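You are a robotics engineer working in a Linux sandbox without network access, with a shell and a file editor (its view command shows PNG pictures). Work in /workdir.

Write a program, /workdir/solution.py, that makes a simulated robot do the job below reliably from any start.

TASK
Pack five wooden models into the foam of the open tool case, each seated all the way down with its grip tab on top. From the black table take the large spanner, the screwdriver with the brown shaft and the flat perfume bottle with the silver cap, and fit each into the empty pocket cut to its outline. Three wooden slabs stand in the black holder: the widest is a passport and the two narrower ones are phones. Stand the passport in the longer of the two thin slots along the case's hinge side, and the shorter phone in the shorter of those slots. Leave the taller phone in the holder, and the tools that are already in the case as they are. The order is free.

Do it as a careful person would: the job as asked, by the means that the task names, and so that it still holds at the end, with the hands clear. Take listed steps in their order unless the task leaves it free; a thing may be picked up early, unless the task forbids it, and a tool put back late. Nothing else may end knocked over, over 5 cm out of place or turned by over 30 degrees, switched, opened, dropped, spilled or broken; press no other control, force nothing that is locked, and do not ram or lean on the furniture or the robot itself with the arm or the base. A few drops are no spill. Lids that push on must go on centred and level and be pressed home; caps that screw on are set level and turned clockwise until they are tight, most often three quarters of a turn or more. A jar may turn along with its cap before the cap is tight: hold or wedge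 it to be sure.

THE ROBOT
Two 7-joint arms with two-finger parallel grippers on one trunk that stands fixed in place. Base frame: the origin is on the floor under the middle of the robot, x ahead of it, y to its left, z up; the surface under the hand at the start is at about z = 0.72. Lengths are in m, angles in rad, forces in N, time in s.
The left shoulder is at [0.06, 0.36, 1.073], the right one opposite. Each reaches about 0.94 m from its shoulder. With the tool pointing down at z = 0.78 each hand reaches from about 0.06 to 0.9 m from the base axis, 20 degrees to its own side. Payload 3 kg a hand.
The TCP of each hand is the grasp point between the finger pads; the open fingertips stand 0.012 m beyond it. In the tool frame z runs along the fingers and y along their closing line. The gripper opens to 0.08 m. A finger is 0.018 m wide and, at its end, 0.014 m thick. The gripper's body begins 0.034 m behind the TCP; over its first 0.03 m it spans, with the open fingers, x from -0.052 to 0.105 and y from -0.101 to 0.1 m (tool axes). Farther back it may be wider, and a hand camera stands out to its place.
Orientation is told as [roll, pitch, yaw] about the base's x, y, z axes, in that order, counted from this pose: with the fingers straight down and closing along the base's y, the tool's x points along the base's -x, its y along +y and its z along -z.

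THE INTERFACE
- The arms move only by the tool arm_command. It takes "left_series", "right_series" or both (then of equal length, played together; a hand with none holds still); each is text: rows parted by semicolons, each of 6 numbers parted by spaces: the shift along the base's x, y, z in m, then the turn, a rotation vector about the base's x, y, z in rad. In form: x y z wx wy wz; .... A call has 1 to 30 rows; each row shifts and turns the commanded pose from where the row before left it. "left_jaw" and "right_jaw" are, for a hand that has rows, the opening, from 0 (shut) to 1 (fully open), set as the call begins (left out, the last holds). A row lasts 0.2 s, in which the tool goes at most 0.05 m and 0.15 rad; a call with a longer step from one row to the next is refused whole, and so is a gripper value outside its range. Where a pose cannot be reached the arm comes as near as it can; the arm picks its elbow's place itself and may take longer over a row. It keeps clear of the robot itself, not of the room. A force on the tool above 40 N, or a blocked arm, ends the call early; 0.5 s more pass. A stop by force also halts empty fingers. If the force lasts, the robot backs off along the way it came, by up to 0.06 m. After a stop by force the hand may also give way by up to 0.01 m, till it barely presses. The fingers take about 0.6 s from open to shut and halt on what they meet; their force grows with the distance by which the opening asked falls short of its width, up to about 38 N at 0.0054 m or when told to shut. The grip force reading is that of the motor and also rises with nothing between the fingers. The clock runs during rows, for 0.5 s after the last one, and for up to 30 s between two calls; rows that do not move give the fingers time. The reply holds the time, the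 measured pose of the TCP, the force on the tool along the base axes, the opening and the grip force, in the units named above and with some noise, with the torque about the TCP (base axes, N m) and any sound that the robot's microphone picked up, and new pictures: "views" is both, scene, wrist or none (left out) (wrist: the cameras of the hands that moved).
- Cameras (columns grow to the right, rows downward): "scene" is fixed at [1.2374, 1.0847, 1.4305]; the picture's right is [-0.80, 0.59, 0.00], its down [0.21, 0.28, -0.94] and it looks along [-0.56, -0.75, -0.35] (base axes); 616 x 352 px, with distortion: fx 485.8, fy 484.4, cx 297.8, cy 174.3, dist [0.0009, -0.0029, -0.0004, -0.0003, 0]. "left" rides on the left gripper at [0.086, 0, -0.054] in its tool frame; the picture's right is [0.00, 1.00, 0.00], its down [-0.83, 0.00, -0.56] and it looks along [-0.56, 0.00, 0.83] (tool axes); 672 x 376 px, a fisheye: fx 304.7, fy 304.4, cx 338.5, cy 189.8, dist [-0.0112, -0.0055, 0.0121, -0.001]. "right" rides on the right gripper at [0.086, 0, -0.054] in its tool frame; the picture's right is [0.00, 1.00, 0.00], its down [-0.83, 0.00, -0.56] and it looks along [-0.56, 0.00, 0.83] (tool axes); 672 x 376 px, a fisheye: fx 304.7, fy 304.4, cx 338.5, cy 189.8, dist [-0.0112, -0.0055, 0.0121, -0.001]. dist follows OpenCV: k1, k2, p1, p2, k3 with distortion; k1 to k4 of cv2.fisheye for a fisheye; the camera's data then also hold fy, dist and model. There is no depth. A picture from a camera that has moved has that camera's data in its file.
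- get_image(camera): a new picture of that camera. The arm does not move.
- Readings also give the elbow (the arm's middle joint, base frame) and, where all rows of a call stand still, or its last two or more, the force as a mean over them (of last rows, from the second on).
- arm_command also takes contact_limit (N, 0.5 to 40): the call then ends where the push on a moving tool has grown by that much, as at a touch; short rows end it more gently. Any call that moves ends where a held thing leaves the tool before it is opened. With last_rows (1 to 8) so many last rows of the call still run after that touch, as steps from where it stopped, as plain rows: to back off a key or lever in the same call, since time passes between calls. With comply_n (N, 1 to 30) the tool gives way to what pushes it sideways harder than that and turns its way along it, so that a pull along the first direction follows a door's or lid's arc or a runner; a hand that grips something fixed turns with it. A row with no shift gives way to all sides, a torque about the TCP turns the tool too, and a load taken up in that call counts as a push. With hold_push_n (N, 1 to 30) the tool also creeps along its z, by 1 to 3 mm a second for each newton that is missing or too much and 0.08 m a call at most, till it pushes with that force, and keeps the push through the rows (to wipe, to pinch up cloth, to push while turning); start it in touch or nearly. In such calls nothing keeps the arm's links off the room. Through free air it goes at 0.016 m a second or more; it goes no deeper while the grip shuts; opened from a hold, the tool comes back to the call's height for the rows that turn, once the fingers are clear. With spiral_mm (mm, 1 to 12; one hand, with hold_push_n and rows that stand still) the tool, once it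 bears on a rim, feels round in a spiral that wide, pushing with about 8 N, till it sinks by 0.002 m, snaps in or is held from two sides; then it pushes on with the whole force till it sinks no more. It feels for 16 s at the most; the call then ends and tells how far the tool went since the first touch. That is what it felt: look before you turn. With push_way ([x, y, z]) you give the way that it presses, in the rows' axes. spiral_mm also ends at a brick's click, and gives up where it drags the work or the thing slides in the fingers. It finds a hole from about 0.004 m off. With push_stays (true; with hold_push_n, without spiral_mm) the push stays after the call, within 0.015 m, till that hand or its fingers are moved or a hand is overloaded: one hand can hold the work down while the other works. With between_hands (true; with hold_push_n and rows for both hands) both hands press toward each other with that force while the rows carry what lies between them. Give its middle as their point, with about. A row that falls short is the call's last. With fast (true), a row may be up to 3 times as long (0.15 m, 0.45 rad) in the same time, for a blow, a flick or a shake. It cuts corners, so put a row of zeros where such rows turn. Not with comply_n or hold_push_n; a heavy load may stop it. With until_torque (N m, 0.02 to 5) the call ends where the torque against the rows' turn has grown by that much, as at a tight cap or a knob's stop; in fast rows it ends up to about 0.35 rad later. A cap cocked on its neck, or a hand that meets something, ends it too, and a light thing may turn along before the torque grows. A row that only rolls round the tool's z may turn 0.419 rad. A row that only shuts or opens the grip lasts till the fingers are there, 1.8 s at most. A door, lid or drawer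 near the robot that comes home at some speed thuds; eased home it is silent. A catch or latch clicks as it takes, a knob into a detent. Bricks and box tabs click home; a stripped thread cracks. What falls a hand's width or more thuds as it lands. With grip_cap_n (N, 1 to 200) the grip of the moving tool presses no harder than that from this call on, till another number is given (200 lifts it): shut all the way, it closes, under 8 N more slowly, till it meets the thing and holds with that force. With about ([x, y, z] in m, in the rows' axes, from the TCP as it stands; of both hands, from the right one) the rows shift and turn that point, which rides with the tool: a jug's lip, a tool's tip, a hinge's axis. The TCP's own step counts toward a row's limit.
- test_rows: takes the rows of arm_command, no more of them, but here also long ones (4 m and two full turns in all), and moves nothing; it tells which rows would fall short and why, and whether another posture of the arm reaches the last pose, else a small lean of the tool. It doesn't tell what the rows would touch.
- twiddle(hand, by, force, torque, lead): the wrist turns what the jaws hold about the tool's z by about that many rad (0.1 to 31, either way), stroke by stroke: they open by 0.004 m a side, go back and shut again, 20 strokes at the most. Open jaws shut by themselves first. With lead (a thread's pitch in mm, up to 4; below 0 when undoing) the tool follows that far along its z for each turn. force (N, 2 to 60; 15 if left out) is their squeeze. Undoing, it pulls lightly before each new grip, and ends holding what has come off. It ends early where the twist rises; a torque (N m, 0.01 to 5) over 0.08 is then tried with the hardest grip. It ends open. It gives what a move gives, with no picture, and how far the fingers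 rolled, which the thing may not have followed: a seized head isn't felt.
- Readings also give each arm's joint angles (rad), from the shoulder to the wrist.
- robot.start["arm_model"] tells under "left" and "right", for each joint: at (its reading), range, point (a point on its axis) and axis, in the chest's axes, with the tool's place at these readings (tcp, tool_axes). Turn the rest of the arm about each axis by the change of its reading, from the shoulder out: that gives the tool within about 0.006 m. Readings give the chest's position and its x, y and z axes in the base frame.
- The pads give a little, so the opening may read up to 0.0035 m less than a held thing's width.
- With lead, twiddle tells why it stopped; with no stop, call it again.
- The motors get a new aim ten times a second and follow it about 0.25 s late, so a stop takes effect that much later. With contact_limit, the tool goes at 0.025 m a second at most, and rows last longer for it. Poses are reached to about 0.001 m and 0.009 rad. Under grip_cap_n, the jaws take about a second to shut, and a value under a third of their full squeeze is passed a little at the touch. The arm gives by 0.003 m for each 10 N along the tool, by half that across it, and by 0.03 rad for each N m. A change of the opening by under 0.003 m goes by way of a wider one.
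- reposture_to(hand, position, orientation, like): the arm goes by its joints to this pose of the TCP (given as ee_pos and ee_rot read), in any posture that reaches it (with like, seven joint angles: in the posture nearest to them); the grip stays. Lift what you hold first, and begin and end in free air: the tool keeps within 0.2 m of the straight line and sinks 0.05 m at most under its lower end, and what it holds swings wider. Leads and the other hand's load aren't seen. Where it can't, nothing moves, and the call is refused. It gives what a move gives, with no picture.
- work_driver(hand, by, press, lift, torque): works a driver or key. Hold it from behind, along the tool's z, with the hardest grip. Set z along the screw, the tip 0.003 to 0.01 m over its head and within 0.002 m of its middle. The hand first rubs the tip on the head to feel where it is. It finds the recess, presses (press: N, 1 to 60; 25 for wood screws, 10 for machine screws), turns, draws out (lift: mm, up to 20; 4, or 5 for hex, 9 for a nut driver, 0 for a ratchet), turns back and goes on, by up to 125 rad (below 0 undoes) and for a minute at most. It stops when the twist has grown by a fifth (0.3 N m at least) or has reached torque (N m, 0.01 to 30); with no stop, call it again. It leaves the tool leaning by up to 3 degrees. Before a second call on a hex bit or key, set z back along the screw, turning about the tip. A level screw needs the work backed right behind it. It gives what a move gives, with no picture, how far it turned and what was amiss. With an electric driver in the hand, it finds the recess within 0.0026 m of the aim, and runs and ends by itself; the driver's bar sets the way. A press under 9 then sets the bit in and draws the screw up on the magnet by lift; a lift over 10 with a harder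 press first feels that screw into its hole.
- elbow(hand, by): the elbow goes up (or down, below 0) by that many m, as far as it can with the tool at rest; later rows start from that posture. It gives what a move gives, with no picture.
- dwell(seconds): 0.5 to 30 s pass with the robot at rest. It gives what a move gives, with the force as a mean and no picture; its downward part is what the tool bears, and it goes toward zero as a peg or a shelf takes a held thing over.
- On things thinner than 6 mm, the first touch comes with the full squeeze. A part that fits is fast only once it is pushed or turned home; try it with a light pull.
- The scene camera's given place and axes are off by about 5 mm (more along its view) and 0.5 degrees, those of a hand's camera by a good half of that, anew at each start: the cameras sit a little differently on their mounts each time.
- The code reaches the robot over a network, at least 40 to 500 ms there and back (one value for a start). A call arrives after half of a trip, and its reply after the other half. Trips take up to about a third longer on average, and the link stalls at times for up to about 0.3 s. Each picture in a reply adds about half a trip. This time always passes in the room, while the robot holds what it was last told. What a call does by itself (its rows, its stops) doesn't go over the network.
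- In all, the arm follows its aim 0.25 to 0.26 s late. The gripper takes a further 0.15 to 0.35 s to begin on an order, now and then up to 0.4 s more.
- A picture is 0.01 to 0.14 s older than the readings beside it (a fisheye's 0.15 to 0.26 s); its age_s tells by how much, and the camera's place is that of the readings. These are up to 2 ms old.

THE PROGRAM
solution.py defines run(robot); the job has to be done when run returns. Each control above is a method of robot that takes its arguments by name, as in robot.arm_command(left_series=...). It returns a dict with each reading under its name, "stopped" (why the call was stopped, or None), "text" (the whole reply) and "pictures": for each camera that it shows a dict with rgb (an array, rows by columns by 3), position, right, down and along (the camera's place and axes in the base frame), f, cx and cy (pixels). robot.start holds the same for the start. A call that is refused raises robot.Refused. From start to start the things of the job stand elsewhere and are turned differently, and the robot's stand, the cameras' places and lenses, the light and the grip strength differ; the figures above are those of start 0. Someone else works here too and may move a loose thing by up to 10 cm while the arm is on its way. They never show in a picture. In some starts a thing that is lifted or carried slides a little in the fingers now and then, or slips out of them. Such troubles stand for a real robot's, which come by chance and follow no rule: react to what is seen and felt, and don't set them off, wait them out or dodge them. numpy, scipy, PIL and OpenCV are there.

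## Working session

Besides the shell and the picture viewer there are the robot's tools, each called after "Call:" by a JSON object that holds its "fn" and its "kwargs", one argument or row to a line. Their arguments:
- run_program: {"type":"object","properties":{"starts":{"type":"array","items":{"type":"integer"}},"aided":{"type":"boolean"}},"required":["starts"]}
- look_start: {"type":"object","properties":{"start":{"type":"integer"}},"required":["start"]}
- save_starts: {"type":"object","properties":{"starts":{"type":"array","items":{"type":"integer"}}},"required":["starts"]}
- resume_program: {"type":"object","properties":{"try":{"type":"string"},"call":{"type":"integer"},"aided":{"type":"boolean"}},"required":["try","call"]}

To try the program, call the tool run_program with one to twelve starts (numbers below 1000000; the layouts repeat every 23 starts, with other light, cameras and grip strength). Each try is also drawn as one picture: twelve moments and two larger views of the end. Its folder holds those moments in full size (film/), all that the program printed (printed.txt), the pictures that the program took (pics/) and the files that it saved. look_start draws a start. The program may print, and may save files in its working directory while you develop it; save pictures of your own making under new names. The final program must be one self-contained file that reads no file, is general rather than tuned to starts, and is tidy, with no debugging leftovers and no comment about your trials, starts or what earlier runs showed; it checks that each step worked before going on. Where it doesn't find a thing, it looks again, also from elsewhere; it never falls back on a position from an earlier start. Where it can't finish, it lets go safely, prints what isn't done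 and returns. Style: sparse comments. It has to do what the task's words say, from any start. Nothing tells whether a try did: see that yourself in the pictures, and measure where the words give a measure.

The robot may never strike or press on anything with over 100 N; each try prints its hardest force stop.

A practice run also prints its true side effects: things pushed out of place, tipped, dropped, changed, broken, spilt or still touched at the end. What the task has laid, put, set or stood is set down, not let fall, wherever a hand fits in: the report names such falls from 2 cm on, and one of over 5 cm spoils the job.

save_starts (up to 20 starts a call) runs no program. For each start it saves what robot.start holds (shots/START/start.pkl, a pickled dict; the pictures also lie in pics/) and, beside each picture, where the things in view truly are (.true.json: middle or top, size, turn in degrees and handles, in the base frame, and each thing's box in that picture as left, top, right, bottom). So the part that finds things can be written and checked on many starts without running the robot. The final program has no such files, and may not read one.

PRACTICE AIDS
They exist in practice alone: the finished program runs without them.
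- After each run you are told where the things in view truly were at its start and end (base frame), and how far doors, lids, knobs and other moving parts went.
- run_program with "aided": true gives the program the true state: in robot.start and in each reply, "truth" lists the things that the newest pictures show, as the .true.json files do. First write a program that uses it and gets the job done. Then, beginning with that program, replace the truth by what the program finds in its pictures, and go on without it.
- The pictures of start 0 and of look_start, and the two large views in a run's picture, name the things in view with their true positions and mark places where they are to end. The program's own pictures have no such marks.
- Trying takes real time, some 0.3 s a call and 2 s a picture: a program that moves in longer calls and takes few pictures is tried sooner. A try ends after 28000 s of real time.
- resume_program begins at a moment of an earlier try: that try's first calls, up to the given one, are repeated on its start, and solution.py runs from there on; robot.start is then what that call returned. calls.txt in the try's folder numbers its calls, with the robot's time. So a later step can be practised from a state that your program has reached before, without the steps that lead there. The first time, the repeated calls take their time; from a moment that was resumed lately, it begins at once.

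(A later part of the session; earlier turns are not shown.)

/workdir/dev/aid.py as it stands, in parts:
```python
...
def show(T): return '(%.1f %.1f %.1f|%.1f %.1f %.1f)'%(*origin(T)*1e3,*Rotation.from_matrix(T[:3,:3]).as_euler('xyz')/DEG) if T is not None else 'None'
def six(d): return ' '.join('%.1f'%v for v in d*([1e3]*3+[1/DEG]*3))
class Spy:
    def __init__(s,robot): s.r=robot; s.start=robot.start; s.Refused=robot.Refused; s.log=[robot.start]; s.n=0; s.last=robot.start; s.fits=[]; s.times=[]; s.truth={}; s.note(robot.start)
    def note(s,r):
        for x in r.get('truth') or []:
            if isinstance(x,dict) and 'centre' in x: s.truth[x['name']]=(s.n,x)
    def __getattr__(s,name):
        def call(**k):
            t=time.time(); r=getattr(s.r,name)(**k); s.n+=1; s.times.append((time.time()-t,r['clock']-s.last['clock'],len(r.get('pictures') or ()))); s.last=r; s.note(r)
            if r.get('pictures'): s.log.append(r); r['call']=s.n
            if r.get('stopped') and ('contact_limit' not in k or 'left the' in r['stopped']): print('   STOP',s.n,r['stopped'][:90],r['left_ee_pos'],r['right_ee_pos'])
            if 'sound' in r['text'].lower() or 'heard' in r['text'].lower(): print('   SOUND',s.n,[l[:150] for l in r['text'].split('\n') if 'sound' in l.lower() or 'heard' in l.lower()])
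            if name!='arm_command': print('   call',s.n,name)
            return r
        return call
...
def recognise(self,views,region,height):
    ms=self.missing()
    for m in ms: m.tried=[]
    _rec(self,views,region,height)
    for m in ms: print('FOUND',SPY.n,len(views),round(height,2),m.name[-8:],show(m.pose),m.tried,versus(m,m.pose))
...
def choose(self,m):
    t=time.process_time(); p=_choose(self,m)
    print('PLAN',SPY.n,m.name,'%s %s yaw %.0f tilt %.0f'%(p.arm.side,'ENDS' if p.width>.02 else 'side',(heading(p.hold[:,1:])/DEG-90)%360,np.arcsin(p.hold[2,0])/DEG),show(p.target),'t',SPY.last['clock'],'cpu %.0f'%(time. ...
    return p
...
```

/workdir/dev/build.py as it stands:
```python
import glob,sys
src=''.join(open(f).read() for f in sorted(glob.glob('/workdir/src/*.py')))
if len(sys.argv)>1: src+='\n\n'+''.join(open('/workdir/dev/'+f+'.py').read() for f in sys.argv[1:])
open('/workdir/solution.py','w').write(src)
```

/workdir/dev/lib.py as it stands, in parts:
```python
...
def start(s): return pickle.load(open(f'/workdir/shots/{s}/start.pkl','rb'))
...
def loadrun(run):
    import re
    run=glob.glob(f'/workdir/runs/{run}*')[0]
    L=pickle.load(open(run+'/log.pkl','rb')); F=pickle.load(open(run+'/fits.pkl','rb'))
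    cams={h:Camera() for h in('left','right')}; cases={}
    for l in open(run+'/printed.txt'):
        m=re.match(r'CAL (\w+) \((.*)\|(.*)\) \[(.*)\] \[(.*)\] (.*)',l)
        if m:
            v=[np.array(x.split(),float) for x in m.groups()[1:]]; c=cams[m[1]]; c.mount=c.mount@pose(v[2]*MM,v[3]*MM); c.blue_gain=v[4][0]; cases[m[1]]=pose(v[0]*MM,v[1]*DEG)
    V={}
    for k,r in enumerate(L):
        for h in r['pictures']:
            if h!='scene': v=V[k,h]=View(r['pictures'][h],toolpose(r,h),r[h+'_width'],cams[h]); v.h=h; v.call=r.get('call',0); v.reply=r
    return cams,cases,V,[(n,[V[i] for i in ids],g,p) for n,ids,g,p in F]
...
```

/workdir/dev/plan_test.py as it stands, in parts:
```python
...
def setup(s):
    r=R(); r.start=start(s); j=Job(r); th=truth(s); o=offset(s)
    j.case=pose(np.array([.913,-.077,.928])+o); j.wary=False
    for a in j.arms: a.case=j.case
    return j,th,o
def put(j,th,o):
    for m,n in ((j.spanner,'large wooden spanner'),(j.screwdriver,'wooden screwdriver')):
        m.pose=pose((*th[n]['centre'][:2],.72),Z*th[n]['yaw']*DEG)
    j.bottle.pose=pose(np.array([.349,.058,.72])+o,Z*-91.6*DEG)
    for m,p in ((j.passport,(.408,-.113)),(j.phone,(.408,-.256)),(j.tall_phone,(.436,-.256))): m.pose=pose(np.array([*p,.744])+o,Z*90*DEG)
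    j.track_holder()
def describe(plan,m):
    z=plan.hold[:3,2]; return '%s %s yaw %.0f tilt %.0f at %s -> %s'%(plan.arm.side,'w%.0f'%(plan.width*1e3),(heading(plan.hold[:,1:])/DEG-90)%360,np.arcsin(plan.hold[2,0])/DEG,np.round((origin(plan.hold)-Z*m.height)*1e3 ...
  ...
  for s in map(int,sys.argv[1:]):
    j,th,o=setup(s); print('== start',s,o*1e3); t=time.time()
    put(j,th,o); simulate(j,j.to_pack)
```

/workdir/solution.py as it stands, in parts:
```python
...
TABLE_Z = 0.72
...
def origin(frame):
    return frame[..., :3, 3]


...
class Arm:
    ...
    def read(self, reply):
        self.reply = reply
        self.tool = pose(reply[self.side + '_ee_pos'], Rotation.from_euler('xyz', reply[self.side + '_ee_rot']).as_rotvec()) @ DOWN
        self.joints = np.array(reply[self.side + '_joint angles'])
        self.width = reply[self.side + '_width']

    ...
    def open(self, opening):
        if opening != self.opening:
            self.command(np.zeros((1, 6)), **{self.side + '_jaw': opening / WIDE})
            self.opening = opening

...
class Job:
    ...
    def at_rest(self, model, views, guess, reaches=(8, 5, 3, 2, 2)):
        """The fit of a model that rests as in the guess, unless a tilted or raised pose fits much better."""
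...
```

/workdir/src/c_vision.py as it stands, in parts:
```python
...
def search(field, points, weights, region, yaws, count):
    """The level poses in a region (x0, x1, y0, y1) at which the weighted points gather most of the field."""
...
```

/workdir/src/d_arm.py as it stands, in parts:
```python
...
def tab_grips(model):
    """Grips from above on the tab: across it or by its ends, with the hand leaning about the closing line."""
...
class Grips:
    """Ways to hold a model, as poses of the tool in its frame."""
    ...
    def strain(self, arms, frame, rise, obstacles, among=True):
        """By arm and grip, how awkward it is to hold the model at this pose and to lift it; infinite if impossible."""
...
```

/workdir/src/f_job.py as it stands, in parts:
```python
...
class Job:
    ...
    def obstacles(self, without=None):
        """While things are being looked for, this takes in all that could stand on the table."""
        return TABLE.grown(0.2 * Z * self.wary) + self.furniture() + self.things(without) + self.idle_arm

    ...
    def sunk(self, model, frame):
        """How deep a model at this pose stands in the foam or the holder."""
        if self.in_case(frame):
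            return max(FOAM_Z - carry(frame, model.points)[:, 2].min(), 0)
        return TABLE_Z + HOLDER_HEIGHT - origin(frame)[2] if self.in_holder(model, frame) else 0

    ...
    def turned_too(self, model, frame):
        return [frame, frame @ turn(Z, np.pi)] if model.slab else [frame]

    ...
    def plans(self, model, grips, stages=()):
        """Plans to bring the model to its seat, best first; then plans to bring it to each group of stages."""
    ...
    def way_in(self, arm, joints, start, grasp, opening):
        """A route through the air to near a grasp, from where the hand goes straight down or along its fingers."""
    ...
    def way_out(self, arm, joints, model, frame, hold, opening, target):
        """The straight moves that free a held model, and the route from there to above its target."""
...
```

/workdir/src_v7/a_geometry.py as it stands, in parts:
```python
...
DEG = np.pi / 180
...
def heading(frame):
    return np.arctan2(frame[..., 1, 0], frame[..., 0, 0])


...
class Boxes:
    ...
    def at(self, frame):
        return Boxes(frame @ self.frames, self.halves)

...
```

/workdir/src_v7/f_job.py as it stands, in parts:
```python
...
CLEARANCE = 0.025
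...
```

```bash
cd /workdir/dev && cat > t22.py <<'E'
from plan_test import *
for s in map(int,sys.argv[1:]):
    j,th,o=setup(s); print('== start',s); put(j,th,o)
    for m in j.to_pack[:2]: m.pose=j.case@m.seat
    m=j.phone; print(show(j.holder.frames[0]),j.holder.halves*2e3)
    g=Grips(tab_grips(m)); 
    for fr in (m.pose,*j.turned_too(m,j.case@m.seat)):
        c=g.strain(j.arms,fr,j.sunk(m,fr)+CLEARANCE,j.obstacles(m)+m.bulk.at(fr))
        for a in (0,1): print(a,[(int((heading(g.holds[k][:,1:])/DEG-90+.5)%360),int(np.arcsin(g.holds[k][2,0])/DEG),round(c[a,k],1)) for k in np.flatnonzero(np.isfinite(c[a])&(g.widths>.02)&(g.costs<1.6))])
    for plan in j.plans(m,g):
        a=plan.arm
        way = j.way_in(a, a.ready_joints, a.ready, m.pose @ plan.hold, plan.opening)
        print(describe(plan,m),bool(way),bool(way and j.way_out(a, way[1], m, m.pose, plan.hold, plan.opening, a.case @ plan.target)))
E
OMP_NUM_THREADS=1 python t22.py 22 | sed 's/np.float64//g'; grep PLAN ../runs/007_start9/printed.txt
```

```text
== start 22
(421.5 -229.6 759.5 | 0.00 0.00 90.00) [[259.7   82.55  79.  ]]
0 [(90, 45, (0.9)), (90, 39, (0.7)), (90, 34, (0.5)), (90, 29, (0.4)), (90, 24, (0.3)), (90, 19, (0.2)), (90, 14, (0.5)), (90, 9, (1.1)), (90, 4, (2.0)), (270, -5, (2.0)), (270, -10, (1.1)), (270, -15, (0.5)), (270, -20, (0.2)), (270, -25, (0.3)), (270, -30, (0.4)), (270, -35, (1.0)), (270, -40, (1.6)), (270, -45, (2.2))]
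1 [(90, 4, (3.0)), (270, -5, (3.0))]
0 []
1 [(270, 14, (2.4)), (270, 9, (2.8))]
0 []
1 [(90, 14, (2.4)), (90, 9, (2.8))]
PLAN 18 perfume bottle right side yaw 180 tilt 20 (-205.8 -77.1 -24.0|0.0 0.0 -90.0) t 73.1 cpu 2
PLAN 38 passport right side yaw 0 tilt 5 (-198.2 -151.5 -85.0|0.0 0.0 180.0) t 132.3 cpu 3
PLAN 55 short phone left ENDS yaw 270 tilt -20 (-501.1 -35.5 -184.1|0.0 -0.0 90.4) t 174.1 cpu 3
PLAN 77 short phone right side yaw 0 tilt 10 (-91.9 -150.9 -110.0|0.0 0.0 180.0) t 226.7 cpu 5
PLAN 95 screwdriver left side yaw 0 tilt 30 (-137.0 131.3 -30.0|0.0 0.0 180.0) t 278.0 cpu 2
```

```bash
cd /workdir && python - <<'E'
f='dev/aid.py'; s=open(f).read()
s=s.replace("class Spy:","""import builtins
def print(*a):
    with open('log.txt','a') as f: builtins.print(*a,file=f)
    if str(a[0]).startswith(('Not done','Traceback','calls')): builtins.print(*a)
class Spy:""",1)
s=s.replace("'ENDS' if p.width>.02 else 'side'","'w%.0f'%(p.width*1e3)")
open(f,'w').write(s)
f='dev/lib.py'; s=open(f).read()
s=s.replace("open(run+'/printed.txt')","open(run+('/log.txt' if glob.glob(run+'/log.txt') else '/printed.txt'))")
open(f,'w').write(s)
E
cd dev; cat > t18.py <<'E'
from lib import *
class R: pass
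for run in ('007_start2','007_start9'):
    cams,cases,V,F=loadrun(run)
    r=R(); r.start=start(0); j=Job(r); j.case=cases['left']
    views=F[0][1]
    x,y,_=origin(j.case); t=time.time()
    j.recognise(views,(x - 0.78, x - 0.05, y - 0.45, y + 0.95), TABLE_Z); print(len(views),time.time()-t)
    for m in j.models: print('=>',m.name,show(m.pose) if m.pose is not None else None, m.pose is not None and round(j.at_rest(m,views,m.pose).match,2))
E
OMP_NUM_THREADS=1 python t18.py; cd ..; python dev/build.py aid; python -c "import ast;ast.parse(open('solution.py').read())"
```

```text
6 18.39101481437683
=> perfume bottle (349.6 58.1 720.6 | 0.00 0.02 -91.66) 0.86
=> passport (408.7 -112.4 743.8 | -0.13 0.02 89.99) 0.78
=> short phone (407.2 -256.3 744.0 | 0.25 0.01 89.64) 0.88
=> screwdriver (364.8 449.1 720.0 | -0.01 0.01 -126.84) 0.94
=> large spanner (353.7 187.6 720.3 | 0.01 0.04 2.07) 0.94
=> tall phone (435.7 -256.7 743.9 | 0.04 0.10 89.89) 0.88
6 17.923664808273315
=> perfume bottle (349.5 7.9 720.3 | 0.00 -0.01 -91.58) 0.9
=> passport (411.3 -162.4 743.8 | -1.13 0.05 90.30) 0.84
=> short phone (410.2 -306.2 744.0 | -0.81 -0.01 89.15) 0.74
=> screwdriver (423.5 336.1 719.9 | -0.01 0.01 10.53) 0.85
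=> large spanner (531.4 75.4 719.4 | 0.02 0.04 -58.72) 0.91
=> tall phone (439.6 -306.2 743.9 | -1.09 0.04 90.36) 0.83
```

```bash
cd /workdir && python dev/build.py aid && python -m pyflakes solution.py 2>/dev/null | head; wc -l solution.py; ls runs
```

```text
1558 solution.py
002_start1
004_start0
005_start3
006_start0
007_start1
007_start2
007_start9
```

Call:
{"fn": "run_program", "kwargs": {
  "starts": [9,12,13,11,14,18,20,21],
  "aided": true
}}

```text
start 9: the program ran to its end; ended at 118 s after 27 calls; force stops 0; side effects: perfume is still touched; picture: runs/008_start9/film.png
truly, at the start (base frame, m): large wooden spanner middle [0.531, 0.075, 0.738], turned -59.0 degrees; large spanner pocket top [0.788, -0.068, 0.912], turned 1.0 degrees; wooden screwdriver middle [0.423, 0.336, 0.746], turned 10.0 degrees; screwdriver pocket top [0.776, 0.005, 0.898], turned 180.0 degrees; wooden passport middle [0.408, -0.162, 0.817], turned -90.0 degrees; small wooden phone middle [0.408, -0.306, 0.818], turned -90.0 degrees; wooden perfume bottle middle [0.349, 0.009, 0.744], turned -73.0 degrees; perfume pocket top [0.707, -0.208, 0.904], turned -90.0 degrees; near stay link middle [0.592, -0.366, 1.077], turned to -0.0 degrees (shut 0.0, open 178.0); near stay arm middle [0.588, -0.244, 0.982], turned to -0.0 degrees (shut -4.0, open 175.0); large wooden phone middle [0.436, -0.306, 0.832], turned -90.0 degrees; near case latch middle [0.733, 0.126, 0.888], turned to 176.0 degrees (shut 0.0, open 176.0); slotted holder middle [0.42, -0.23, 0.759], turned -90.0 degrees
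truly, at the end (base frame, m): large wooden spanner middle [0.531, 0.075, 0.738], turned -59.0 degrees; large spanner pocket top [0.788, -0.068, 0.912], turned 1.0 degrees; wooden screwdriver middle [0.423, 0.336, 0.746], turned 10.0 degrees; screwdriver pocket top [0.776, 0.005, 0.898], turned 180.0 degrees; wooden passport middle [0.408, -0.162, 0.817], turned -90.0 degrees; small wooden phone middle [0.408, -0.306, 0.818], turned -90.0 degrees; wooden perfume bottle middle [0.349, 0.009, 0.744], turned 143.0 degrees; perfume pocket top [0.707, -0.208, 0.904], turned -90.0 degrees; perfume bottle cap middle [0.348, -0.028, 0.732], turned 103.0 degrees; slotted holder middle [0.42, -0.23, 0.759], turned -90.0 degrees; large wooden phone middle [0.436, -0.306, 0.832], turned -90.0 degrees; near case latch middle [0.733, 0.126, 0.888], turned to 176.0 degrees (shut 0.0, open 176.0); near stay arm middle [0.588, -0.244, 0.982], turned to -0.0 degrees (shut -4.0, open 175.0)
truly, parts that move: near stay link turns from 0 (shut) to 178 (open) degrees: -0 at the start, -0 to -0 on the way, -0 at the end; near stay arm turns from -4 (shut) to 175 (open) degrees: -0 at the start, -0 to -0 on the way, -0 at the end; near case latch turns from 0 (shut) to 176 (open) degrees: 176 at the start, 176 to 176 on the way, 176 at the end; tool case lid turns from 0 (shut) to 94 (open) degrees: 93.9 at the start, 93.9 to 93.9 on the way, 93.9 at the end; far case latch turns from 0 (shut) to 176 (open) degrees: 176 at the start, 176 to 176 on the way, 176 at the end
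Traceback (most recent call last):
  File "solution.py", line 1553, in run
    try: _run(spy)
         ~~~~^^^^^
  File "solution.py", line 1476, in run
    Job(robot).run()
    ~~~~~~~~~~~~~~^^
  File "solution.py", line 1460, in run
    troubles = {model: self.pack(model) for model in self.to_pack}
                       ~~~~~~~~~^^^^^^^
  File "solution.py", line 1438, in pack
    self.transfer(model)
    ~~~~~~~~~~~~~^^^^^^^
  File "solution.py", line 1419, in transfer
    self.deliver(model, plan, plan.target)
    ~~~~~~~~~~~~^^^^^^^^^^^^^^^^^^^^^^^^^^
  File "solution.py", line 1371, in deliver
    view = self.bring(model, plan, target)
  File "solution.py", line 1348, in bring
    view = arm.move(ways[0], 0.015, look=plan.width > 0.009)
  File "solution.py", line 864, in move
    way = np.array(way + way[-1:] * SETTLE * look)
                         ~~~~~~~~~~~~~~~~~~^~~~~~
TypeError: can't multiply sequence by non-int of type 'numpy.bool'

calls 27 pictures 19 cpu 32 clock 117.9 wall 242 per call/s/pic [1.39 0.99 1.89]

start 12: the program ran to its end; ended at 178 s after 39 calls; force stops 0; side effects: perfume is still touched; picture: runs/008_start12/film.png
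truly, at the start (base frame, m): large wooden spanner middle [0.478, 0.079, 0.738], turned -130.0 degrees; large spanner pocket top [0.738, -0.118, 0.912], turned 1.0 degrees; wooden screwdriver middle [0.313, 0.291, 0.746], turned 31.0 degrees; screwdriver pocket top [0.726, -0.045, 0.898], turned 180.0 degrees; wooden passport middle [0.358, -0.212, 0.817], turned -90.0 degrees; small wooden phone middle [0.358, -0.356, 0.818], turned -90.0 degrees; wooden perfume bottle middle [0.299, -0.041, 0.744], turned -73.0 degrees; perfume pocket top [0.657, -0.258, 0.904], turned -90.0 degrees; near stay link middle [0.542, -0.416, 1.077], turned to -0.0 degrees (shut 0.0, open 178.0); near stay arm middle [0.538, -0.294, 0.982], turned to -0.0 degrees (shut -4.0, open 175.0); near case latch middle [0.683, 0.076, 0.888], turned to 176.0 degrees (shut 0.0, open 176.0); large wooden phone middle [0.386, -0.356, 0.832], turned -90.0 degrees; tool case lid middle [0.863, -0.529, 1.197], turned to 93.9 degrees (shut 0.0, open 94.0)
truly, at the end (base frame, m): large wooden spanner middle [0.478, 0.079, 0.738], turned -130.0 degrees; large spanner pocket top [0.738, -0.118, 0.912], turned 1.0 degrees; wooden screwdriver middle [0.313, 0.291, 0.746], turned 31.0 degrees; screwdriver pocket top [0.726, -0.045, 0.898], turned 180.0 degrees; wooden passport middle [0.358, -0.212, 0.817], turned -90.0 degrees; small wooden phone middle [0.358, -0.356, 0.818], turned -90.0 degrees; wooden perfume bottle middle [0.299, -0.042, 0.744], turned -139.0 degrees; perfume bottle cap middle [0.298, -0.079, 0.732], turned 112.0 degrees; slotted holder middle [0.37, -0.28, 0.759], turned -90.0 degrees; large wooden phone middle [0.386, -0.356, 0.832], turned -90.0 degrees; near case latch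 middle [0.683, 0.076, 0.888], turned to 176.0 degrees (shut 0.0, open 176.0); near stay arm middle [0.538, -0.294, 0.982], turned to -0.0 degrees (shut -4.0, open 175.0)
truly, parts that move: near stay link turns from 0 (shut) to 178 (open) degrees: -0 at the start, -0 to -0 on the way, -0 at the end; near stay arm turns from -4 (shut) to 175 (open) degrees: -0 at the start, -0 to -0 on the way, -0 at the end; near case latch turns from 0 (shut) to 176 (open) degrees: 176 at the start, 176 to 176 on the way, 176 at the end; tool case lid turns from 0 (shut) to 94 (open) degrees: 93.9 at the start, 93.9 to 93.9 on the way, 93.9 at the end; far case latch turns from 0 (shut) to 176 (open) degrees: 176 at the start, 176 to 176 on the way, 176 at the end
Traceback (most recent call last):
  File "solution.py", line 1553, in run
    try: _run(spy)
         ~~~~^^^^^
  File "solution.py", line 1476, in run
    Job(robot).run()
    ~~~~~~~~~~~~~~^^
  File "solution.py", line 1460, in run
    troubles = {model: self.pack(model) for model in self.to_pack}
                       ~~~~~~~~~^^^^^^^
  File "solution.py", line 1438, in pack
    self.transfer(model)
    ~~~~~~~~~~~~~^^^^^^^
  File "solution.py", line 1419, in transfer
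    self.deliver(model, plan, plan.target)
    ~~~~~~~~~~~~^^^^^^^^^^^^^^^^^^^^^^^^^^
  File "solution.py", line 1371, in deliver
    view = self.bring(model, plan, target)
  File "solution.py", line 1348, in bring
    view = arm.move(ways[0], 0.015, look=plan.width > 0.009)
  File "solution.py", line 864, in move
    way = np.array(way + way[-1:] * SETTLE * look)
                         ~~~~~~~~~~~~~~~~~~^~~~~~
TypeError: can't multiply sequence by non-int of type 'numpy.bool'

calls 39 pictures 27 cpu 42 clock 178.2 wall 320 per call/s/pic [-0.23  1.16  2.11]

start 13: the program ran to its end; ended at 115 s after 27 calls; force stops 0; side effects: perfume is still touched; picture: runs/008_start13/film.png
truly, at the start (base frame, m): large wooden spanner middle [0.474, -0.016, 0.738], turned 130.0 degrees; large spanner pocket top [0.738, -0.118, 0.912], turned 1.0 degrees; wooden screwdriver middle [0.396, 0.434, 0.746], turned -93.0 degrees; screwdriver pocket top [0.726, -0.045, 0.898], turned 180.0 degrees; wooden passport middle [0.358, -0.212, 0.817], turned -90.0 degrees; small wooden phone middle [0.358, -0.356, 0.818], turned -90.0 degrees; wooden perfume bottle middle [0.299, -0.041, 0.744], turned -73.0 degrees; perfume pocket top [0.657, -0.258, 0.904], turned -90.0 degrees; near stay link middle [0.542, -0.416, 1.077], turned to -0.0 degrees (shut 0.0, open 178.0); near stay arm middle [0.538, -0.294, 0.982], turned to -0.0 degrees (shut -4.0, open 175.0); large wooden phone middle [0.386, -0.356, 0.832], turned -90.0 degrees; perfume bottle cap middle [0.298, -0.078, 0.732], turned 71.0 degrees; near case latch middle [0.683, 0.076, 0.888], turned to 176.0 degrees (shut 0.0, open 176.0); slotted holder middle [0.37, -0.28, 0.759], turned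 -90.0 degrees
truly, at the end (base frame, m): large wooden spanner middle [0.474, -0.016, 0.738], turned 130.0 degrees; large spanner pocket top [0.738, -0.118, 0.912], turned 1.0 degrees; wooden screwdriver middle [0.396, 0.434, 0.746], turned -93.0 degrees; screwdriver pocket top [0.726, -0.045, 0.898], turned 180.0 degrees; wooden passport middle [0.358, -0.212, 0.817], turned -90.0 degrees; small wooden phone middle [0.358, -0.356, 0.818], turned -90.0 degrees; wooden perfume bottle middle [0.299, -0.041, 0.744], turned 177.0 degrees; perfume pocket top [0.657, -0.258, 0.904], turned -90.0 degrees; perfume bottle cap middle [0.297, -0.078, 0.732], turned 171.0 degrees; slotted holder middle [0.37, -0.28, 0.759], turned -90.0 degrees; large wooden phone middle [0.386, -0.356, 0.832], turned -90.0 degrees; near stay arm middle [0.538, -0.294, 0.982], turned to -0.0 degrees (shut -4.0, open 175.0)
truly, parts that move: near stay link turns from 0 (shut) to 178 (open) degrees: -0 at the start, -0 to -0 on the way, -0 at the end; near stay arm turns from -4 (shut) to 175 (open) degrees: -0 at the start, -0 to -0 on the way, -0 at the end; near case latch turns from 0 (shut) to 176 (open) degrees: 176 at the start, 176 to 176 on the way, 176 at the end; tool case lid turns from 0 (shut) to 94 (open) degrees: 93.9 at the start, 93.9 to 93.9 on the way, 93.9 at the end; far case latch turns from 0 (shut) to 176 (open) degrees: 176 at the start, 176 to 176 on the way, 176 at the end
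Traceback (most recent call last):
  File "solution.py", line 1553, in run
    try: _run(spy)
         ~~~~^^^^^
  File "solution.py", line 1476, in run
    Job(robot).run()
    ~~~~~~~~~~~~~~^^
  File "solution.py", line 1460, in run
    troubles = {model: self.pack(model) for model in self.to_pack}
                       ~~~~~~~~~^^^^^^^
  File "solution.py", line 1438, in pack
    self.transfer(model)
    ~~~~~~~~~~~~~^^^^^^^
  File "solution.py", line 1419, in transfer
    self.deliver(model, plan, plan.target)
    ~~~~~~~~~~~~^^^^^^^^^^^^^^^^^^^^^^^^^^
  File "solution.py", line 1371, in deliver
    view = self.bring(model, plan, target)
  File "solution.py", line 1348, in bring
    view = arm.move(ways[0], 0.015, look=plan.width > 0.009)
  File "solution.py", line 864, in move
    way = np.array(way + way[-1:] * SETTLE * look)
                         ~~~~~~~~~~~~~~~~~~^~~~~~
TypeError: can't multiply sequence by non-int of type 'numpy.bool'

calls 27 pictures 19 cpu 33 clock 115.3 wall 218 per call/s/pic [1.27 0.7  3.25]

start 11: the program ran to its end; ended at 119 s after 29 calls; force stops 0; side effects: perfume is still touched; picture: runs/008_start11/film.png
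truly, at the start (base frame, m): large wooden spanner middle [0.418, 0.219, 0.738], turned -99.0 degrees; large spanner pocket top [0.838, -0.118, 0.912], turned 1.0 degrees; wooden screwdriver middle [0.578, 0.233, 0.746], turned 62.0 degrees; screwdriver pocket top [0.826, -0.045, 0.898], turned 180.0 degrees; wooden passport middle [0.458, -0.212, 0.817], turned -90.0 degrees; small wooden phone middle [0.458, -0.356, 0.818], turned -90.0 degrees; wooden perfume bottle middle [0.399, -0.041, 0.744], turned -73.0 degrees; perfume pocket top [0.757, -0.258, 0.904], turned -90.0 degrees; near stay link middle [0.642, -0.416, 1.077], turned to -0.0 degrees (shut 0.0, open 178.0); near stay arm middle [0.638, -0.294, 0.982], turned to -0.0 degrees (shut -4.0, open 175.0); large wooden phone middle [0.486, -0.356, 0.832], turned -90.0 degrees; near case latch middle [0.783, 0.076, 0.888], turned to 176.0 degrees (shut 0.0, open 176.0); slotted holder middle [0.47, -0.28, 0.759], turned -90.0 degrees
truly, at the end (base frame, m): large wooden spanner middle [0.418, 0.219, 0.738], turned -99.0 degrees; large spanner pocket top [0.838, -0.118, 0.912], turned 1.0 degrees; wooden screwdriver middle [0.578, 0.233, 0.746], turned 62.0 degrees; wooden passport middle [0.458, -0.212, 0.817], turned -90.0 degrees; small wooden phone middle [0.458, -0.356, 0.818], turned -90.0 degrees; wooden perfume bottle middle [0.398, -0.041, 0.744], turned 178.0 degrees; perfume bottle cap middle [0.397, -0.078, 0.732], turned 174.0 degrees; slotted holder middle [0.47, -0.28, 0.759], turned -90.0 degrees; large wooden phone middle [0.486, -0.356, 0.832], turned -90.0 degrees; near stay arm middle [0.638, -0.294, 0.982], turned to -0.0 degrees (shut -4.0, open 175.0); near case latch middle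 [0.783, 0.076, 0.888], turned to 176.0 degrees (shut 0.0, open 176.0)
truly, parts that move: near stay link turns from 0 (shut) to 178 (open) degrees: -0 at the start, -0 to -0 on the way, -0 at the end; near stay arm turns from -4 (shut) to 175 (open) degrees: -0 at the start, -0 to -0 on the way, -0 at the end; near case latch turns from 0 (shut) to 176 (open) degrees: 176 at the start, 176 to 176 on the way, 176 at the end; tool case lid turns from 0 (shut) to 94 (open) degrees: 93.9 at the start, 93.9 to 93.9 on the way, 93.9 at the end
Traceback (most recent call last):
  File "solution.py", line 1553, in run
    try: _run(spy)
         ~~~~^^^^^
  File "solution.py", line 1476, in run
    Job(robot).run()
    ~~~~~~~~~~~~~~^^
  File "solution.py", line 1460, in run
    troubles = {model: self.pack(model) for model in self.to_pack}
                       ~~~~~~~~~^^^^^^^
  File "solution.py", line 1438, in pack
    self.transfer(model)
    ~~~~~~~~~~~~~^^^^^^^
  File "solution.py", line 1419, in transfer
    self.deliver(model, plan, plan.target)
    ~~~~~~~~~~~~^^^^^^^^^^^^^^^^^^^^^^^^^^
  File "solution.py", line 1371, in deliver
    view = self.bring(model, plan, target)
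  File "solution.py", line 1348, in bring
    view = arm.move(ways[0], 0.015, look=plan.width > 0.009)
  File "solution.py", line 864, in move
    way = np.array(way + way[-1:] * SETTLE * look)
                         ~~~~~~~~~~~~~~~~~~^~~~~~
TypeError: can't multiply sequence by non-int of type 'numpy.bool'

calls 29 pictures 19 cpu 32 clock 119.0 wall 246 per call/s/pic [1.32 1.   1.93]

start 14: the program ran to its end; ended at 113 s after 29 calls; force stops 0; side effects: perfume is still touched; picture: runs/008_start14/film.png
truly, at the start (base frame, m): large wooden spanner middle [0.569, 0.158, 0.738], turned -174.0 degrees; large spanner pocket top [0.838, -0.118, 0.912], turned 1.0 degrees; wooden screwdriver middle [0.438, 0.339, 0.746], turned -3.0 degrees; screwdriver pocket top [0.826, -0.045, 0.898], turned 180.0 degrees; wooden passport middle [0.458, -0.212, 0.817], turned -90.0 degrees; small wooden phone middle [0.458, -0.356, 0.818], turned -90.0 degrees; wooden perfume bottle middle [0.399, -0.041, 0.744], turned -73.0 degrees; perfume pocket top [0.757, -0.258, 0.904], turned -90.0 degrees; near stay link middle [0.642, -0.416, 1.077], turned to -0.0 degrees (shut 0.0, open 178.0); near stay arm middle [0.638, -0.294, 0.982], turned to -0.0 degrees (shut -4.0, open 175.0); large wooden phone middle [0.486, -0.356, 0.832], turned -90.0 degrees; near case latch middle [0.783, 0.076, 0.888], turned to 176.0 degrees (shut 0.0, open 176.0); slotted holder middle [0.47, -0.28, 0.759], turned -90.0 degrees
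truly, at the end (base frame, m): large wooden spanner middle [0.569, 0.158, 0.738], turned -174.0 degrees; large spanner pocket top [0.838, -0.118, 0.912], turned 1.0 degrees; wooden screwdriver middle [0.438, 0.339, 0.746], turned -3.0 degrees; screwdriver pocket top [0.826, -0.045, 0.898], turned 180.0 degrees; wooden passport middle [0.458, -0.212, 0.817], turned -90.0 degrees; small wooden phone middle [0.458, -0.356, 0.818], turned -90.0 degrees; wooden perfume bottle middle [0.398, -0.041, 0.744], turned -13.0 degrees; perfume pocket top [0.757, -0.258, 0.904], turned -90.0 degrees; perfume bottle cap middle [0.397, -0.078, 0.732], turned 60.0 degrees; slotted holder middle [0.47, -0.28, 0.759], turned -90.0 degrees; large wooden phone middle [0.486, -0.356, 0.832], turned -90.0 degrees; near case latch middle [0.783, 0.076, 0.888], turned to 176.0 degrees (shut 0.0, open 176.0); near stay arm middle [0.638, -0.294, 0.982], turned to -0.0 degrees (shut -4.0, open 175.0)
truly, parts that move: near stay link turns from 0 (shut) to 178 (open) degrees: -0 at the start, -0 to -0 on the way, -0 at the end; near stay arm turns from -4 (shut) to 175 (open) degrees: -0 at the start, -0 to -0 on the way, -0 at the end; near case latch turns from 0 (shut) to 176 (open) degrees: 176 at the start, 176 to 176 on the way, 176 at the end; tool case lid turns from 0 (shut) to 94 (open) degrees: 93.9 at the start, 93.9 to 93.9 on the way, 93.9 at the end
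Traceback (most recent call last):
  File "solution.py", line 1553, in run
    try: _run(spy)
         ~~~~^^^^^
  File "solution.py", line 1476, in run
    Job(robot).run()
    ~~~~~~~~~~~~~~^^
  File "solution.py", line 1460, in run
    troubles = {model: self.pack(model) for model in self.to_pack}
                       ~~~~~~~~~^^^^^^^
  File "solution.py", line 1438, in pack
    self.transfer(model)
    ~~~~~~~~~~~~~^^^^^^^
  File "solution.py", line 1419, in transfer
    self.deliver(model, plan, plan.target)
    ~~~~~~~~~~~~^^^^^^^^^^^^^^^^^^^^^^^^^^
  File "solution.py", line 1371, in deliver
    view = self.bring(model, plan, target)
  File "solution.py", line 1348, in bring
    view = arm.move(ways[0], 0.015, look=plan.width > 0.009)
  File "solution.py", line 864, in move
    way = np.array(way + way[-1:] * SETTLE * look)
                         ~~~~~~~~~~~~~~~~~~^~~~~~
TypeError: can't multiply sequence by non-int of type 'numpy.bool'

calls 29 pictures 19 cpu 32 clock 112.8 wall 233 per call/s/pic [1.74 0.77 2.41]

start 18: the program ran to its end; ended at 125 s after 27 calls; force stops 0; side effects: perfume is still touched; picture: runs/008_start18/film.png
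truly, at the start (base frame, m): large wooden spanner middle [0.507, 0.05, 0.738], turned 110.0 degrees; large spanner pocket top [0.788, -0.068, 0.912], turned 1.0 degrees; wooden screwdriver middle [0.45, 0.263, 0.746], turned -170.0 degrees; screwdriver pocket top [0.776, 0.005, 0.898], turned 180.0 degrees; wooden passport middle [0.408, -0.162, 0.817], turned -90.0 degrees; passport pocket top [0.714, -0.279, 0.843], turned 0.0 degrees; small wooden phone middle [0.408, -0.306, 0.818], turned -90.0 degrees; wooden perfume bottle middle [0.349, 0.009, 0.744], turned -73.0 degrees; perfume pocket top [0.707, -0.208, 0.904], turned -90.0 degrees; near stay link middle [0.592, -0.366, 1.077], turned to -0.0 degrees (shut 0.0, open 178.0); near stay arm middle [0.588, -0.244, 0.982], turned to -0.0 degrees (shut -4.0, open 175.0); near case latch middle [0.733, 0.126, 0.888], turned to 176.0 degrees (shut 0.0, open 176.0); tool case lid middle [0.913, -0.479, 1.197], turned to 93.9 degrees (shut 0.0, open 94.0); large wooden phone middle [0.436, -0.306, 0.832], turned -90.0 degrees
truly, at the end (base frame, m): large wooden spanner middle [0.507, 0.05, 0.738], turned 110.0 degrees; large spanner pocket top [0.788, -0.068, 0.912], turned 1.0 degrees; wooden screwdriver middle [0.45, 0.263, 0.746], turned -170.0 degrees; wooden passport middle [0.408, -0.162, 0.817], turned -90.0 degrees; small wooden phone middle [0.408, -0.306, 0.818], turned -90.0 degrees; wooden perfume bottle middle [0.349, 0.008, 0.744], turned 166.0 degrees; perfume bottle cap middle [0.348, -0.029, 0.732], turned 97.0 degrees; slotted holder middle [0.42, -0.23, 0.759], turned -90.0 degrees; large wooden phone middle [0.436, -0.306, 0.832], turned -90.0 degrees; near case latch middle [0.733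, 0.126, 0.888], turned to 176.0 degrees (shut 0.0, open 176.0); near stay arm middle [0.588, -0.244, 0.982], turned to -0.0 degrees (shut -4.0, open 175.0)
truly, parts that move: near stay link turns from 0 (shut) to 178 (open) degrees: -0 at the start, -0 to -0 on the way, -0 at the end; near stay arm turns from -4 (shut) to 175 (open) degrees: -0 at the start, -0 to -0 on the way, -0 at the end; near case latch turns from 0 (shut) to 176 (open) degrees: 176 at the start, 176 to 176 on the way, 176 at the end; tool case lid turns from 0 (shut) to 94 (open) degrees: 93.9 at the start, 93.9 to 93.9 on the way, 93.9 at the end
Traceback (most recent call last):
  File "solution.py", line 1553, in run
    try: _run(spy)
         ~~~~^^^^^
  File "solution.py", line 1476, in run
    Job(robot).run()
    ~~~~~~~~~~~~~~^^
  File "solution.py", line 1460, in run
    troubles = {model: self.pack(model) for model in self.to_pack}
                       ~~~~~~~~~^^^^^^^
  File "solution.py", line 1438, in pack
    self.transfer(model)
    ~~~~~~~~~~~~~^^^^^^^
  File "solution.py", line 1419, in transfer
    self.deliver(model, plan, plan.target)
    ~~~~~~~~~~~~^^^^^^^^^^^^^^^^^^^^^^^^^^
  File "solution.py", line 1371, in deliver
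    view = self.bring(model, plan, target)
  File "solution.py", line 1348, in bring
    view = arm.move(ways[0], 0.015, look=plan.width > 0.009)
  File "solution.py", line 864, in move
    way = np.array(way + way[-1:] * SETTLE * look)
                         ~~~~~~~~~~~~~~~~~~^~~~~~
TypeError: can't multiply sequence by non-int of type 'numpy.bool'

calls 27 pictures 19 cpu 34 clock 124.3 wall 243 per call/s/pic [0.76 1.14 1.24]

start 20: the program ran to its end; ended at 126 s after 26 calls; force stops 0; side effects: perfume is still touched; picture: runs/008_start20/film.png
truly, at the start (base frame, m): large wooden spanner middle [0.464, 0.205, 0.738], turned -125.0 degrees; large spanner pocket top [0.738, -0.018, 0.912], turned 1.0 degrees; wooden screwdriver middle [0.473, 0.484, 0.746], turned 46.0 degrees; screwdriver pocket top [0.726, 0.055, 0.898], turned 180.0 degrees; wooden passport middle [0.358, -0.113, 0.817], turned -90.0 degrees; small wooden phone middle [0.358, -0.256, 0.818], turned -90.0 degrees; wooden perfume bottle middle [0.299, 0.058, 0.744], turned -73.0 degrees; perfume pocket top [0.656, -0.158, 0.904], turned -90.0 degrees; near stay link middle [0.542, -0.316, 1.077], turned to -0.0 degrees (shut 0.0, open 178.0); near stay arm middle [0.538, -0.194, 0.982], turned to -0.0 degrees (shut -4.0, open 175.0); near case latch middle [0.683, 0.176, 0.888], turned to 176.0 degrees (shut 0.0, open 176.0); large wooden phone middle [0.386, -0.256, 0.832], turned -90.0 degrees
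truly, at the end (base frame, m): large wooden spanner middle [0.464, 0.205, 0.738], turned -125.0 degrees; large spanner pocket top [0.738, -0.018, 0.912], turned 1.0 degrees; wooden screwdriver middle [0.473, 0.484, 0.746], turned 46.0 degrees; screwdriver pocket top [0.726, 0.055, 0.898], turned 180.0 degrees; wooden passport middle [0.358, -0.113, 0.817], turned -90.0 degrees; small wooden phone middle [0.358, -0.256, 0.818], turned -90.0 degrees; wooden perfume bottle middle [0.298, 0.058, 0.744], turned 36.0 degrees; perfume pocket top [0.656, -0.158, 0.904], turned -90.0 degrees; perfume bottle cap middle [0.297, 0.022, 0.732], turned 68.0 degrees; slotted holder middle [0.37, -0.18, 0.759], turned -90.0 degrees; large wooden phone middle [0.386, -0.256, 0.832], turned -90.0 degrees; near stay link middle [0.542, -0.316, 1.077], turned to -0.0 degrees (shut 0.0, open 178.0); near stay arm middle [0.538, -0.194, 0.982], turned to -0.0 degrees (shut -4.0, open 175.0); near case latch middle [0.683, 0.176, 0.888], turned to 176.0 degrees (shut 0.0, open 176.0)
truly, parts that move: near stay link turns from 0 (shut) to 178 (open) degrees: -0 at the start, -0 to -0 on the way, -0 at the end; near stay arm turns from -4 (shut) to 175 (open) degrees: -0 at the start, -0 to -0 on the way, -0 at the end; near case latch turns from 0 (shut) to 176 (open) degrees: 176 at the start, 176 to 176 on the way, 176 at the end; tool case lid turns from 0 (shut) to 94 (open) degrees: 93.9 at the start, 93.9 to 93.9 on the way, 93.9 at the end; far case latch turns from 0 (shut) to 176 (open) degrees: 176 at the start, 176 to 176 on the way, 176 at the end
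Traceback (most recent call last):
  File "solution.py", line 1553, in run
    try: _run(spy)
         ~~~~^^^^^
  File "solution.py", line 1476, in run
    Job(robot).run()
    ~~~~~~~~~~~~~~^^
  File "solution.py", line 1460, in run
    troubles = {model: self.pack(model) for model in self.to_pack}
                       ~~~~~~~~~^^^^^^^
  File "solution.py", line 1438, in pack
    self.transfer(model)
    ~~~~~~~~~~~~~^^^^^^^
  File "solution.py", line 1419, in transfer
    self.deliver(model, plan, plan.target)
    ~~~~~~~~~~~~^^^^^^^^^^^^^^^^^^^^^^^^^^
  File "solution.py", line 1371, in deliver
    view = self.bring(model, plan, target)
  File "solution.py", line 1348, in bring
    view = arm.move(ways[0], 0.015, look=plan.width > 0.009)
  File "solution.py", line 864, in move
    way = np.array(way + way[-1:] * SETTLE * look)
                         ~~~~~~~~~~~~~~~~~~^~~~~~
TypeError: can't multiply sequence by non-int of type 'numpy.bool'

calls 26 pictures 19 cpu 33 clock 125.5 wall 240 per call/s/pic [0.95 1.12 0.95]

start 21: the program ran to its end; ended at 114 s after 28 calls; force stops 0; side effects: perfume is still touched; picture: runs/008_start21/film.png
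truly, at the start (base frame, m): large wooden spanner middle [0.491, 0.158, 0.738], turned 10.0 degrees; large spanner pocket top [0.738, -0.068, 0.912], turned 1.0 degrees; wooden screwdriver middle [0.469, 0.373, 0.746], turned 60.0 degrees; screwdriver pocket top [0.726, 0.005, 0.898], turned 180.0 degrees; wooden passport middle [0.358, -0.162, 0.817], turned -90.0 degrees; passport pocket top [0.664, -0.279, 0.843], turned 0.0 degrees; small wooden phone middle [0.358, -0.306, 0.818], turned -90.0 degrees; wooden perfume bottle middle [0.299, 0.009, 0.744], turned -73.0 degrees; perfume pocket top [0.657, -0.208, 0.904], turned -90.0 degrees; near stay link middle [0.542, -0.366, 1.077], turned to -0.0 degrees (shut 0.0, open 178.0); near stay arm middle [0.538, -0.244, 0.982], turned to -0.0 degrees (shut -4.0, open 175.0); tool case lid middle [0.863, -0.479, 1.197], turned to 93.9 degrees (shut 0.0, open 94.0); near case latch middle [0.683, 0.126, 0.888], turned to 176.0 degrees (shut 0.0, open 176.0); large wooden phone middle [0.386, -0.306, 0.832], turned -90.0 degrees
truly, at the end (base frame, m): large wooden spanner middle [0.491, 0.158, 0.738], turned 10.0 degrees; large spanner pocket top [0.738, -0.068, 0.912], turned 1.0 degrees; wooden screwdriver middle [0.469, 0.373, 0.746], turned 60.0 degrees; screwdriver pocket top [0.726, 0.005, 0.898], turned 180.0 degrees; wooden passport middle [0.358, -0.162, 0.817], turned -90.0 degrees; small wooden phone middle [0.358, -0.306, 0.818], turned -90.0 degrees; wooden perfume bottle middle [0.299, 0.008, 0.744], turned 4.0 degrees; perfume pocket top [0.657, -0.208, 0.904], turned -90.0 degrees; perfume bottle cap middle [0.298, -0.028, 0.732], turned 11.0 degrees; slotted holder middle [0.37, -0.23,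 0.759], turned -90.0 degrees; large wooden phone middle [0.386, -0.306, 0.832], turned -90.0 degrees; near case latch middle [0.683, 0.126, 0.888], turned to 176.0 degrees (shut 0.0, open 176.0); near stay arm middle [0.538, -0.244, 0.982], turned to -0.0 degrees (shut -4.0, open 175.0)
truly, parts that move: near stay link turns from 0 (shut) to 178 (open) degrees: -0 at the start, -0 to -0 on the way, -0 at the end; near stay arm turns from -4 (shut) to 175 (open) degrees: -0 at the start, -0 to -0 on the way, -0 at the end; tool case lid turns from 0 (shut) to 94 (open) degrees: 93.9 at the start, 93.9 to 93.9 on the way, 93.9 at the end; near case latch turns from 0 (shut) to 176 (open) degrees: 176 at the start, 176 to 176 on the way, 176 at the end
Traceback (most recent call last):
  File "solution.py", line 1553, in run
    try: _run(spy)
         ~~~~^^^^^
  File "solution.py", line 1476, in run
    Job(robot).run()
    ~~~~~~~~~~~~~~^^
  File "solution.py", line 1460, in run
    troubles = {model: self.pack(model) for model in self.to_pack}
                       ~~~~~~~~~^^^^^^^
  File "solution.py", line 1438, in pack
    self.transfer(model)
    ~~~~~~~~~~~~~^^^^^^^
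  File "solution.py", line 1419, in transfer
    self.deliver(model, plan, plan.target)
    ~~~~~~~~~~~~^^^^^^^^^^^^^^^^^^^^^^^^^^
  File "solution.py", line 1371, in deliver
    view = self.bring(model, plan, target)
  File "solution.py", line 1348, in bring
    view = arm.move(ways[0], 0.015, look=plan.width > 0.009)
  File "solution.py", line 864, in move
    way = np.array(way + way[-1:] * SETTLE * look)
                         ~~~~~~~~~~~~~~~~~~^~~~~~
TypeError: can't multiply sequence by non-int of type 'numpy.bool'

calls 28 pictures 19 cpu 33 clock 114.0 wall 227 per call/s/pic [0.77 1.09 1.5 ]
```

```bash
cd /workdir && sed -i 's/way = np.array(way + way\[-1:\] \* SETTLE \* look)/way = np.array(way + way[-1:] * (SETTLE if look else 0))/' src/e_hand.py && for s in 9 12 13 11 14 18 20 21; do echo "== $s"; grep -E '^(FOUND|SETBACK|   STOP|   SOUND)' runs/008_start$s/log.txt | python -c "
import sys,re
for l in sys.stdin:
    if l.startswith('FOUND'):
        m=re.match(r'FOUND (\d+) (\d+) (\S+) (.{8}) (\(.*\)|None) \[(.*)\] ?(.*)',l)
        sc=sorted(map(float,m[6].split(',')),reverse=True) if m[6] else []
        e=re.search(r'\[(.*)\]',m[7]); print(m[1],m[4][-5:],'None' if m[5]=='None' else '',sc[:1],[round(float(x)) for x in e[1].split()] if e else '',end='; ')
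    else: print('\n',l.strip()[:150])
print()"; done; grep -v '^FOUND' runs/008_start12/log.txt | cut -c1-170 | head -24
```

```text
== 9
== 12
18 ottle None [0.33] ; 18 sport None [0.64] ; == 13
== 11
== 14
== 18
== 20
== 21
CAL right (863.0 -177.8 927.6|0.0 -0.0 -0.2) [ 0.1 -0.8  0.5] [ 0.  -0.2  5.1] 1.069
CAL left (862.7 -177.0 928.0|-0.0 -0.0 -0.1) [-3.5  0.3  1.6] [-3.9  0.9  0.9] 1.123
PLAN 28 perfume bottle right w7 yaw 180 tilt 20 (-205.8 -77.1 -24.0|0.0 0.0 -90.0) t 148.3 cpu 2
   call 31 reposture_to
  fit 33 e bottle (299.0 -41.5 720.1|-0.0 0.1 -91.6) m 0.88 n 192 moved -0.4 0.4 -0.1 -0.0 0.0 0.0 true-est [-0.   0.5  0.3] yaw -73.0 tilt 90
   shut 38 0.0069 22.1 [-0.3, 0.1, -0.8]
  fit 39 e bottle (298.8 -42.1 719.8|-0.1 -1.0 -91.6) m 0.82 n 174 moved -0.2 -0.6 -0.4 -1.1 0.1 0.1 true-est [ 0.1 -0.3  0.6] yaw -148.0 tilt 90
Traceback (most recent call last):
  File "solution.py", line 1553, in run
    try: _run(spy)
         ~~~~^^^^^
  File "solution.py", line 1476, in run
    Job(robot).run()
    ~~~~~~~~~~~~~~^^
  File "solution.py", line 1460, in run
    troubles = {model: self.pack(model) for model in self.to_pack}
                       ~~~~~~~~~^^^^^^^
  File "solution.py", line 1438, in pack
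    self.transfer(model)
    ~~~~~~~~~~~~~^^^^^^^
  File "solution.py", line 1419, in transfer
    self.deliver(model, plan, plan.target)
    ~~~~~~~~~~~~^^^^^^^^^^^^^^^^^^^^^^^^^^
  File "solution.py", line 1371, in deliverTraceback (most recent call last):
  File "<string>", line 6, in <module>
    sc=sorted(map(float,m[6].split(',')),reverse=True) if m[6] else []
       ~~~~~~^^^^^^^^^^^^^^^^^^^^^^^^^^^^^^^^^^^^^^^^^
ValueError: could not convert string to float: ' 0.61] true-est [-0.2  1.2  0.3'
Traceback (most recent call last):
  File "<string>", line 6, in <module>
    sc=sorted(map(float,m[6].split(',')),reverse=True) if m[6] else []
       ~~~~~~^^^^^^^^^^^^^^^^^^^^^^^^^^^^^^^^^^^^^^^^^
ValueError: could not convert string to float: ' 0.54] true-est [-0.5  0.5 -0.3'
Traceback (most recent call last):
  File "<string>", line 6, in <module>
    sc=sorted(map(float,m[6].split(',')),reverse=True) if m[6] else []
       ~~~~~~^^^^^^^^^^^^^^^^^^^^^^^^^^^^^^^^^^^^^^^^^
ValueError: could not convert string to float: ' 0.56] true-est [-0.   1.5  0. '
Traceback (most recent call last):
  File "<string>", line 6, in <module>
    sc=sorted(map(float,m[6].split(',')),reverse=True) if m[6] else []
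       ~~~~~~^^^^^^^^^^^^^^^^^^^^^^^^^^^^^^^^^^^^^^^^^
ValueError: could not convert string to float: ' 0.57] true-est [-0.1  0.7 -0. '
Traceback (most recent call last):
  File "<string>", line 6, in <module>
    sc=sorted(map(float,m[6].split(',')),reverse=True) if m[6] else []
       ~~~~~~^^^^^^^^^^^^^^^^^^^^^^^^^^^^^^^^^^^^^^^^^
ValueError: could not convert string to float: ' 0.6] true-est [ 0.1  1.1 -0.1'
Traceback (most recent call last):
  File "<string>", line 6, in <module>
    sc=sorted(map(float,m[6].split(',')),reverse=True) if m[6] else []
       ~~~~~~^^^^^^^^^^^^^^^^^^^^^^^^^^^^^^^^^^^^^^^^^
ValueError: could not convert string to float: ' 0.54] true-est [0.1 1.5 0.1'
Traceback (most recent call last):
  File "<string>", line 6, in <module>
    sc=sorted(map(float,m[6].split(',')),reverse=True) if m[6] else []
       ~~~~~~^^^^^^^^^^^^^^^^^^^^^^^^^^^^^^^^^^^^^^^^^
ValueError: could not convert string to float: ' 0.58] true-est [ 0.1 -0.   0. '
Traceback (most recent call last):
  File "<string>", line 6, in <module>
    sc=sorted(map(float,m[6].split(',')),reverse=True) if m[6] else []
       ~~~~~~^^^^^^^^^^^^^^^^^^^^^^^^^^^^^^^^^^^^^^^^^
ValueError: could not convert string to float: ' 0.56] true-est [0.8 0.5 0. '
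```

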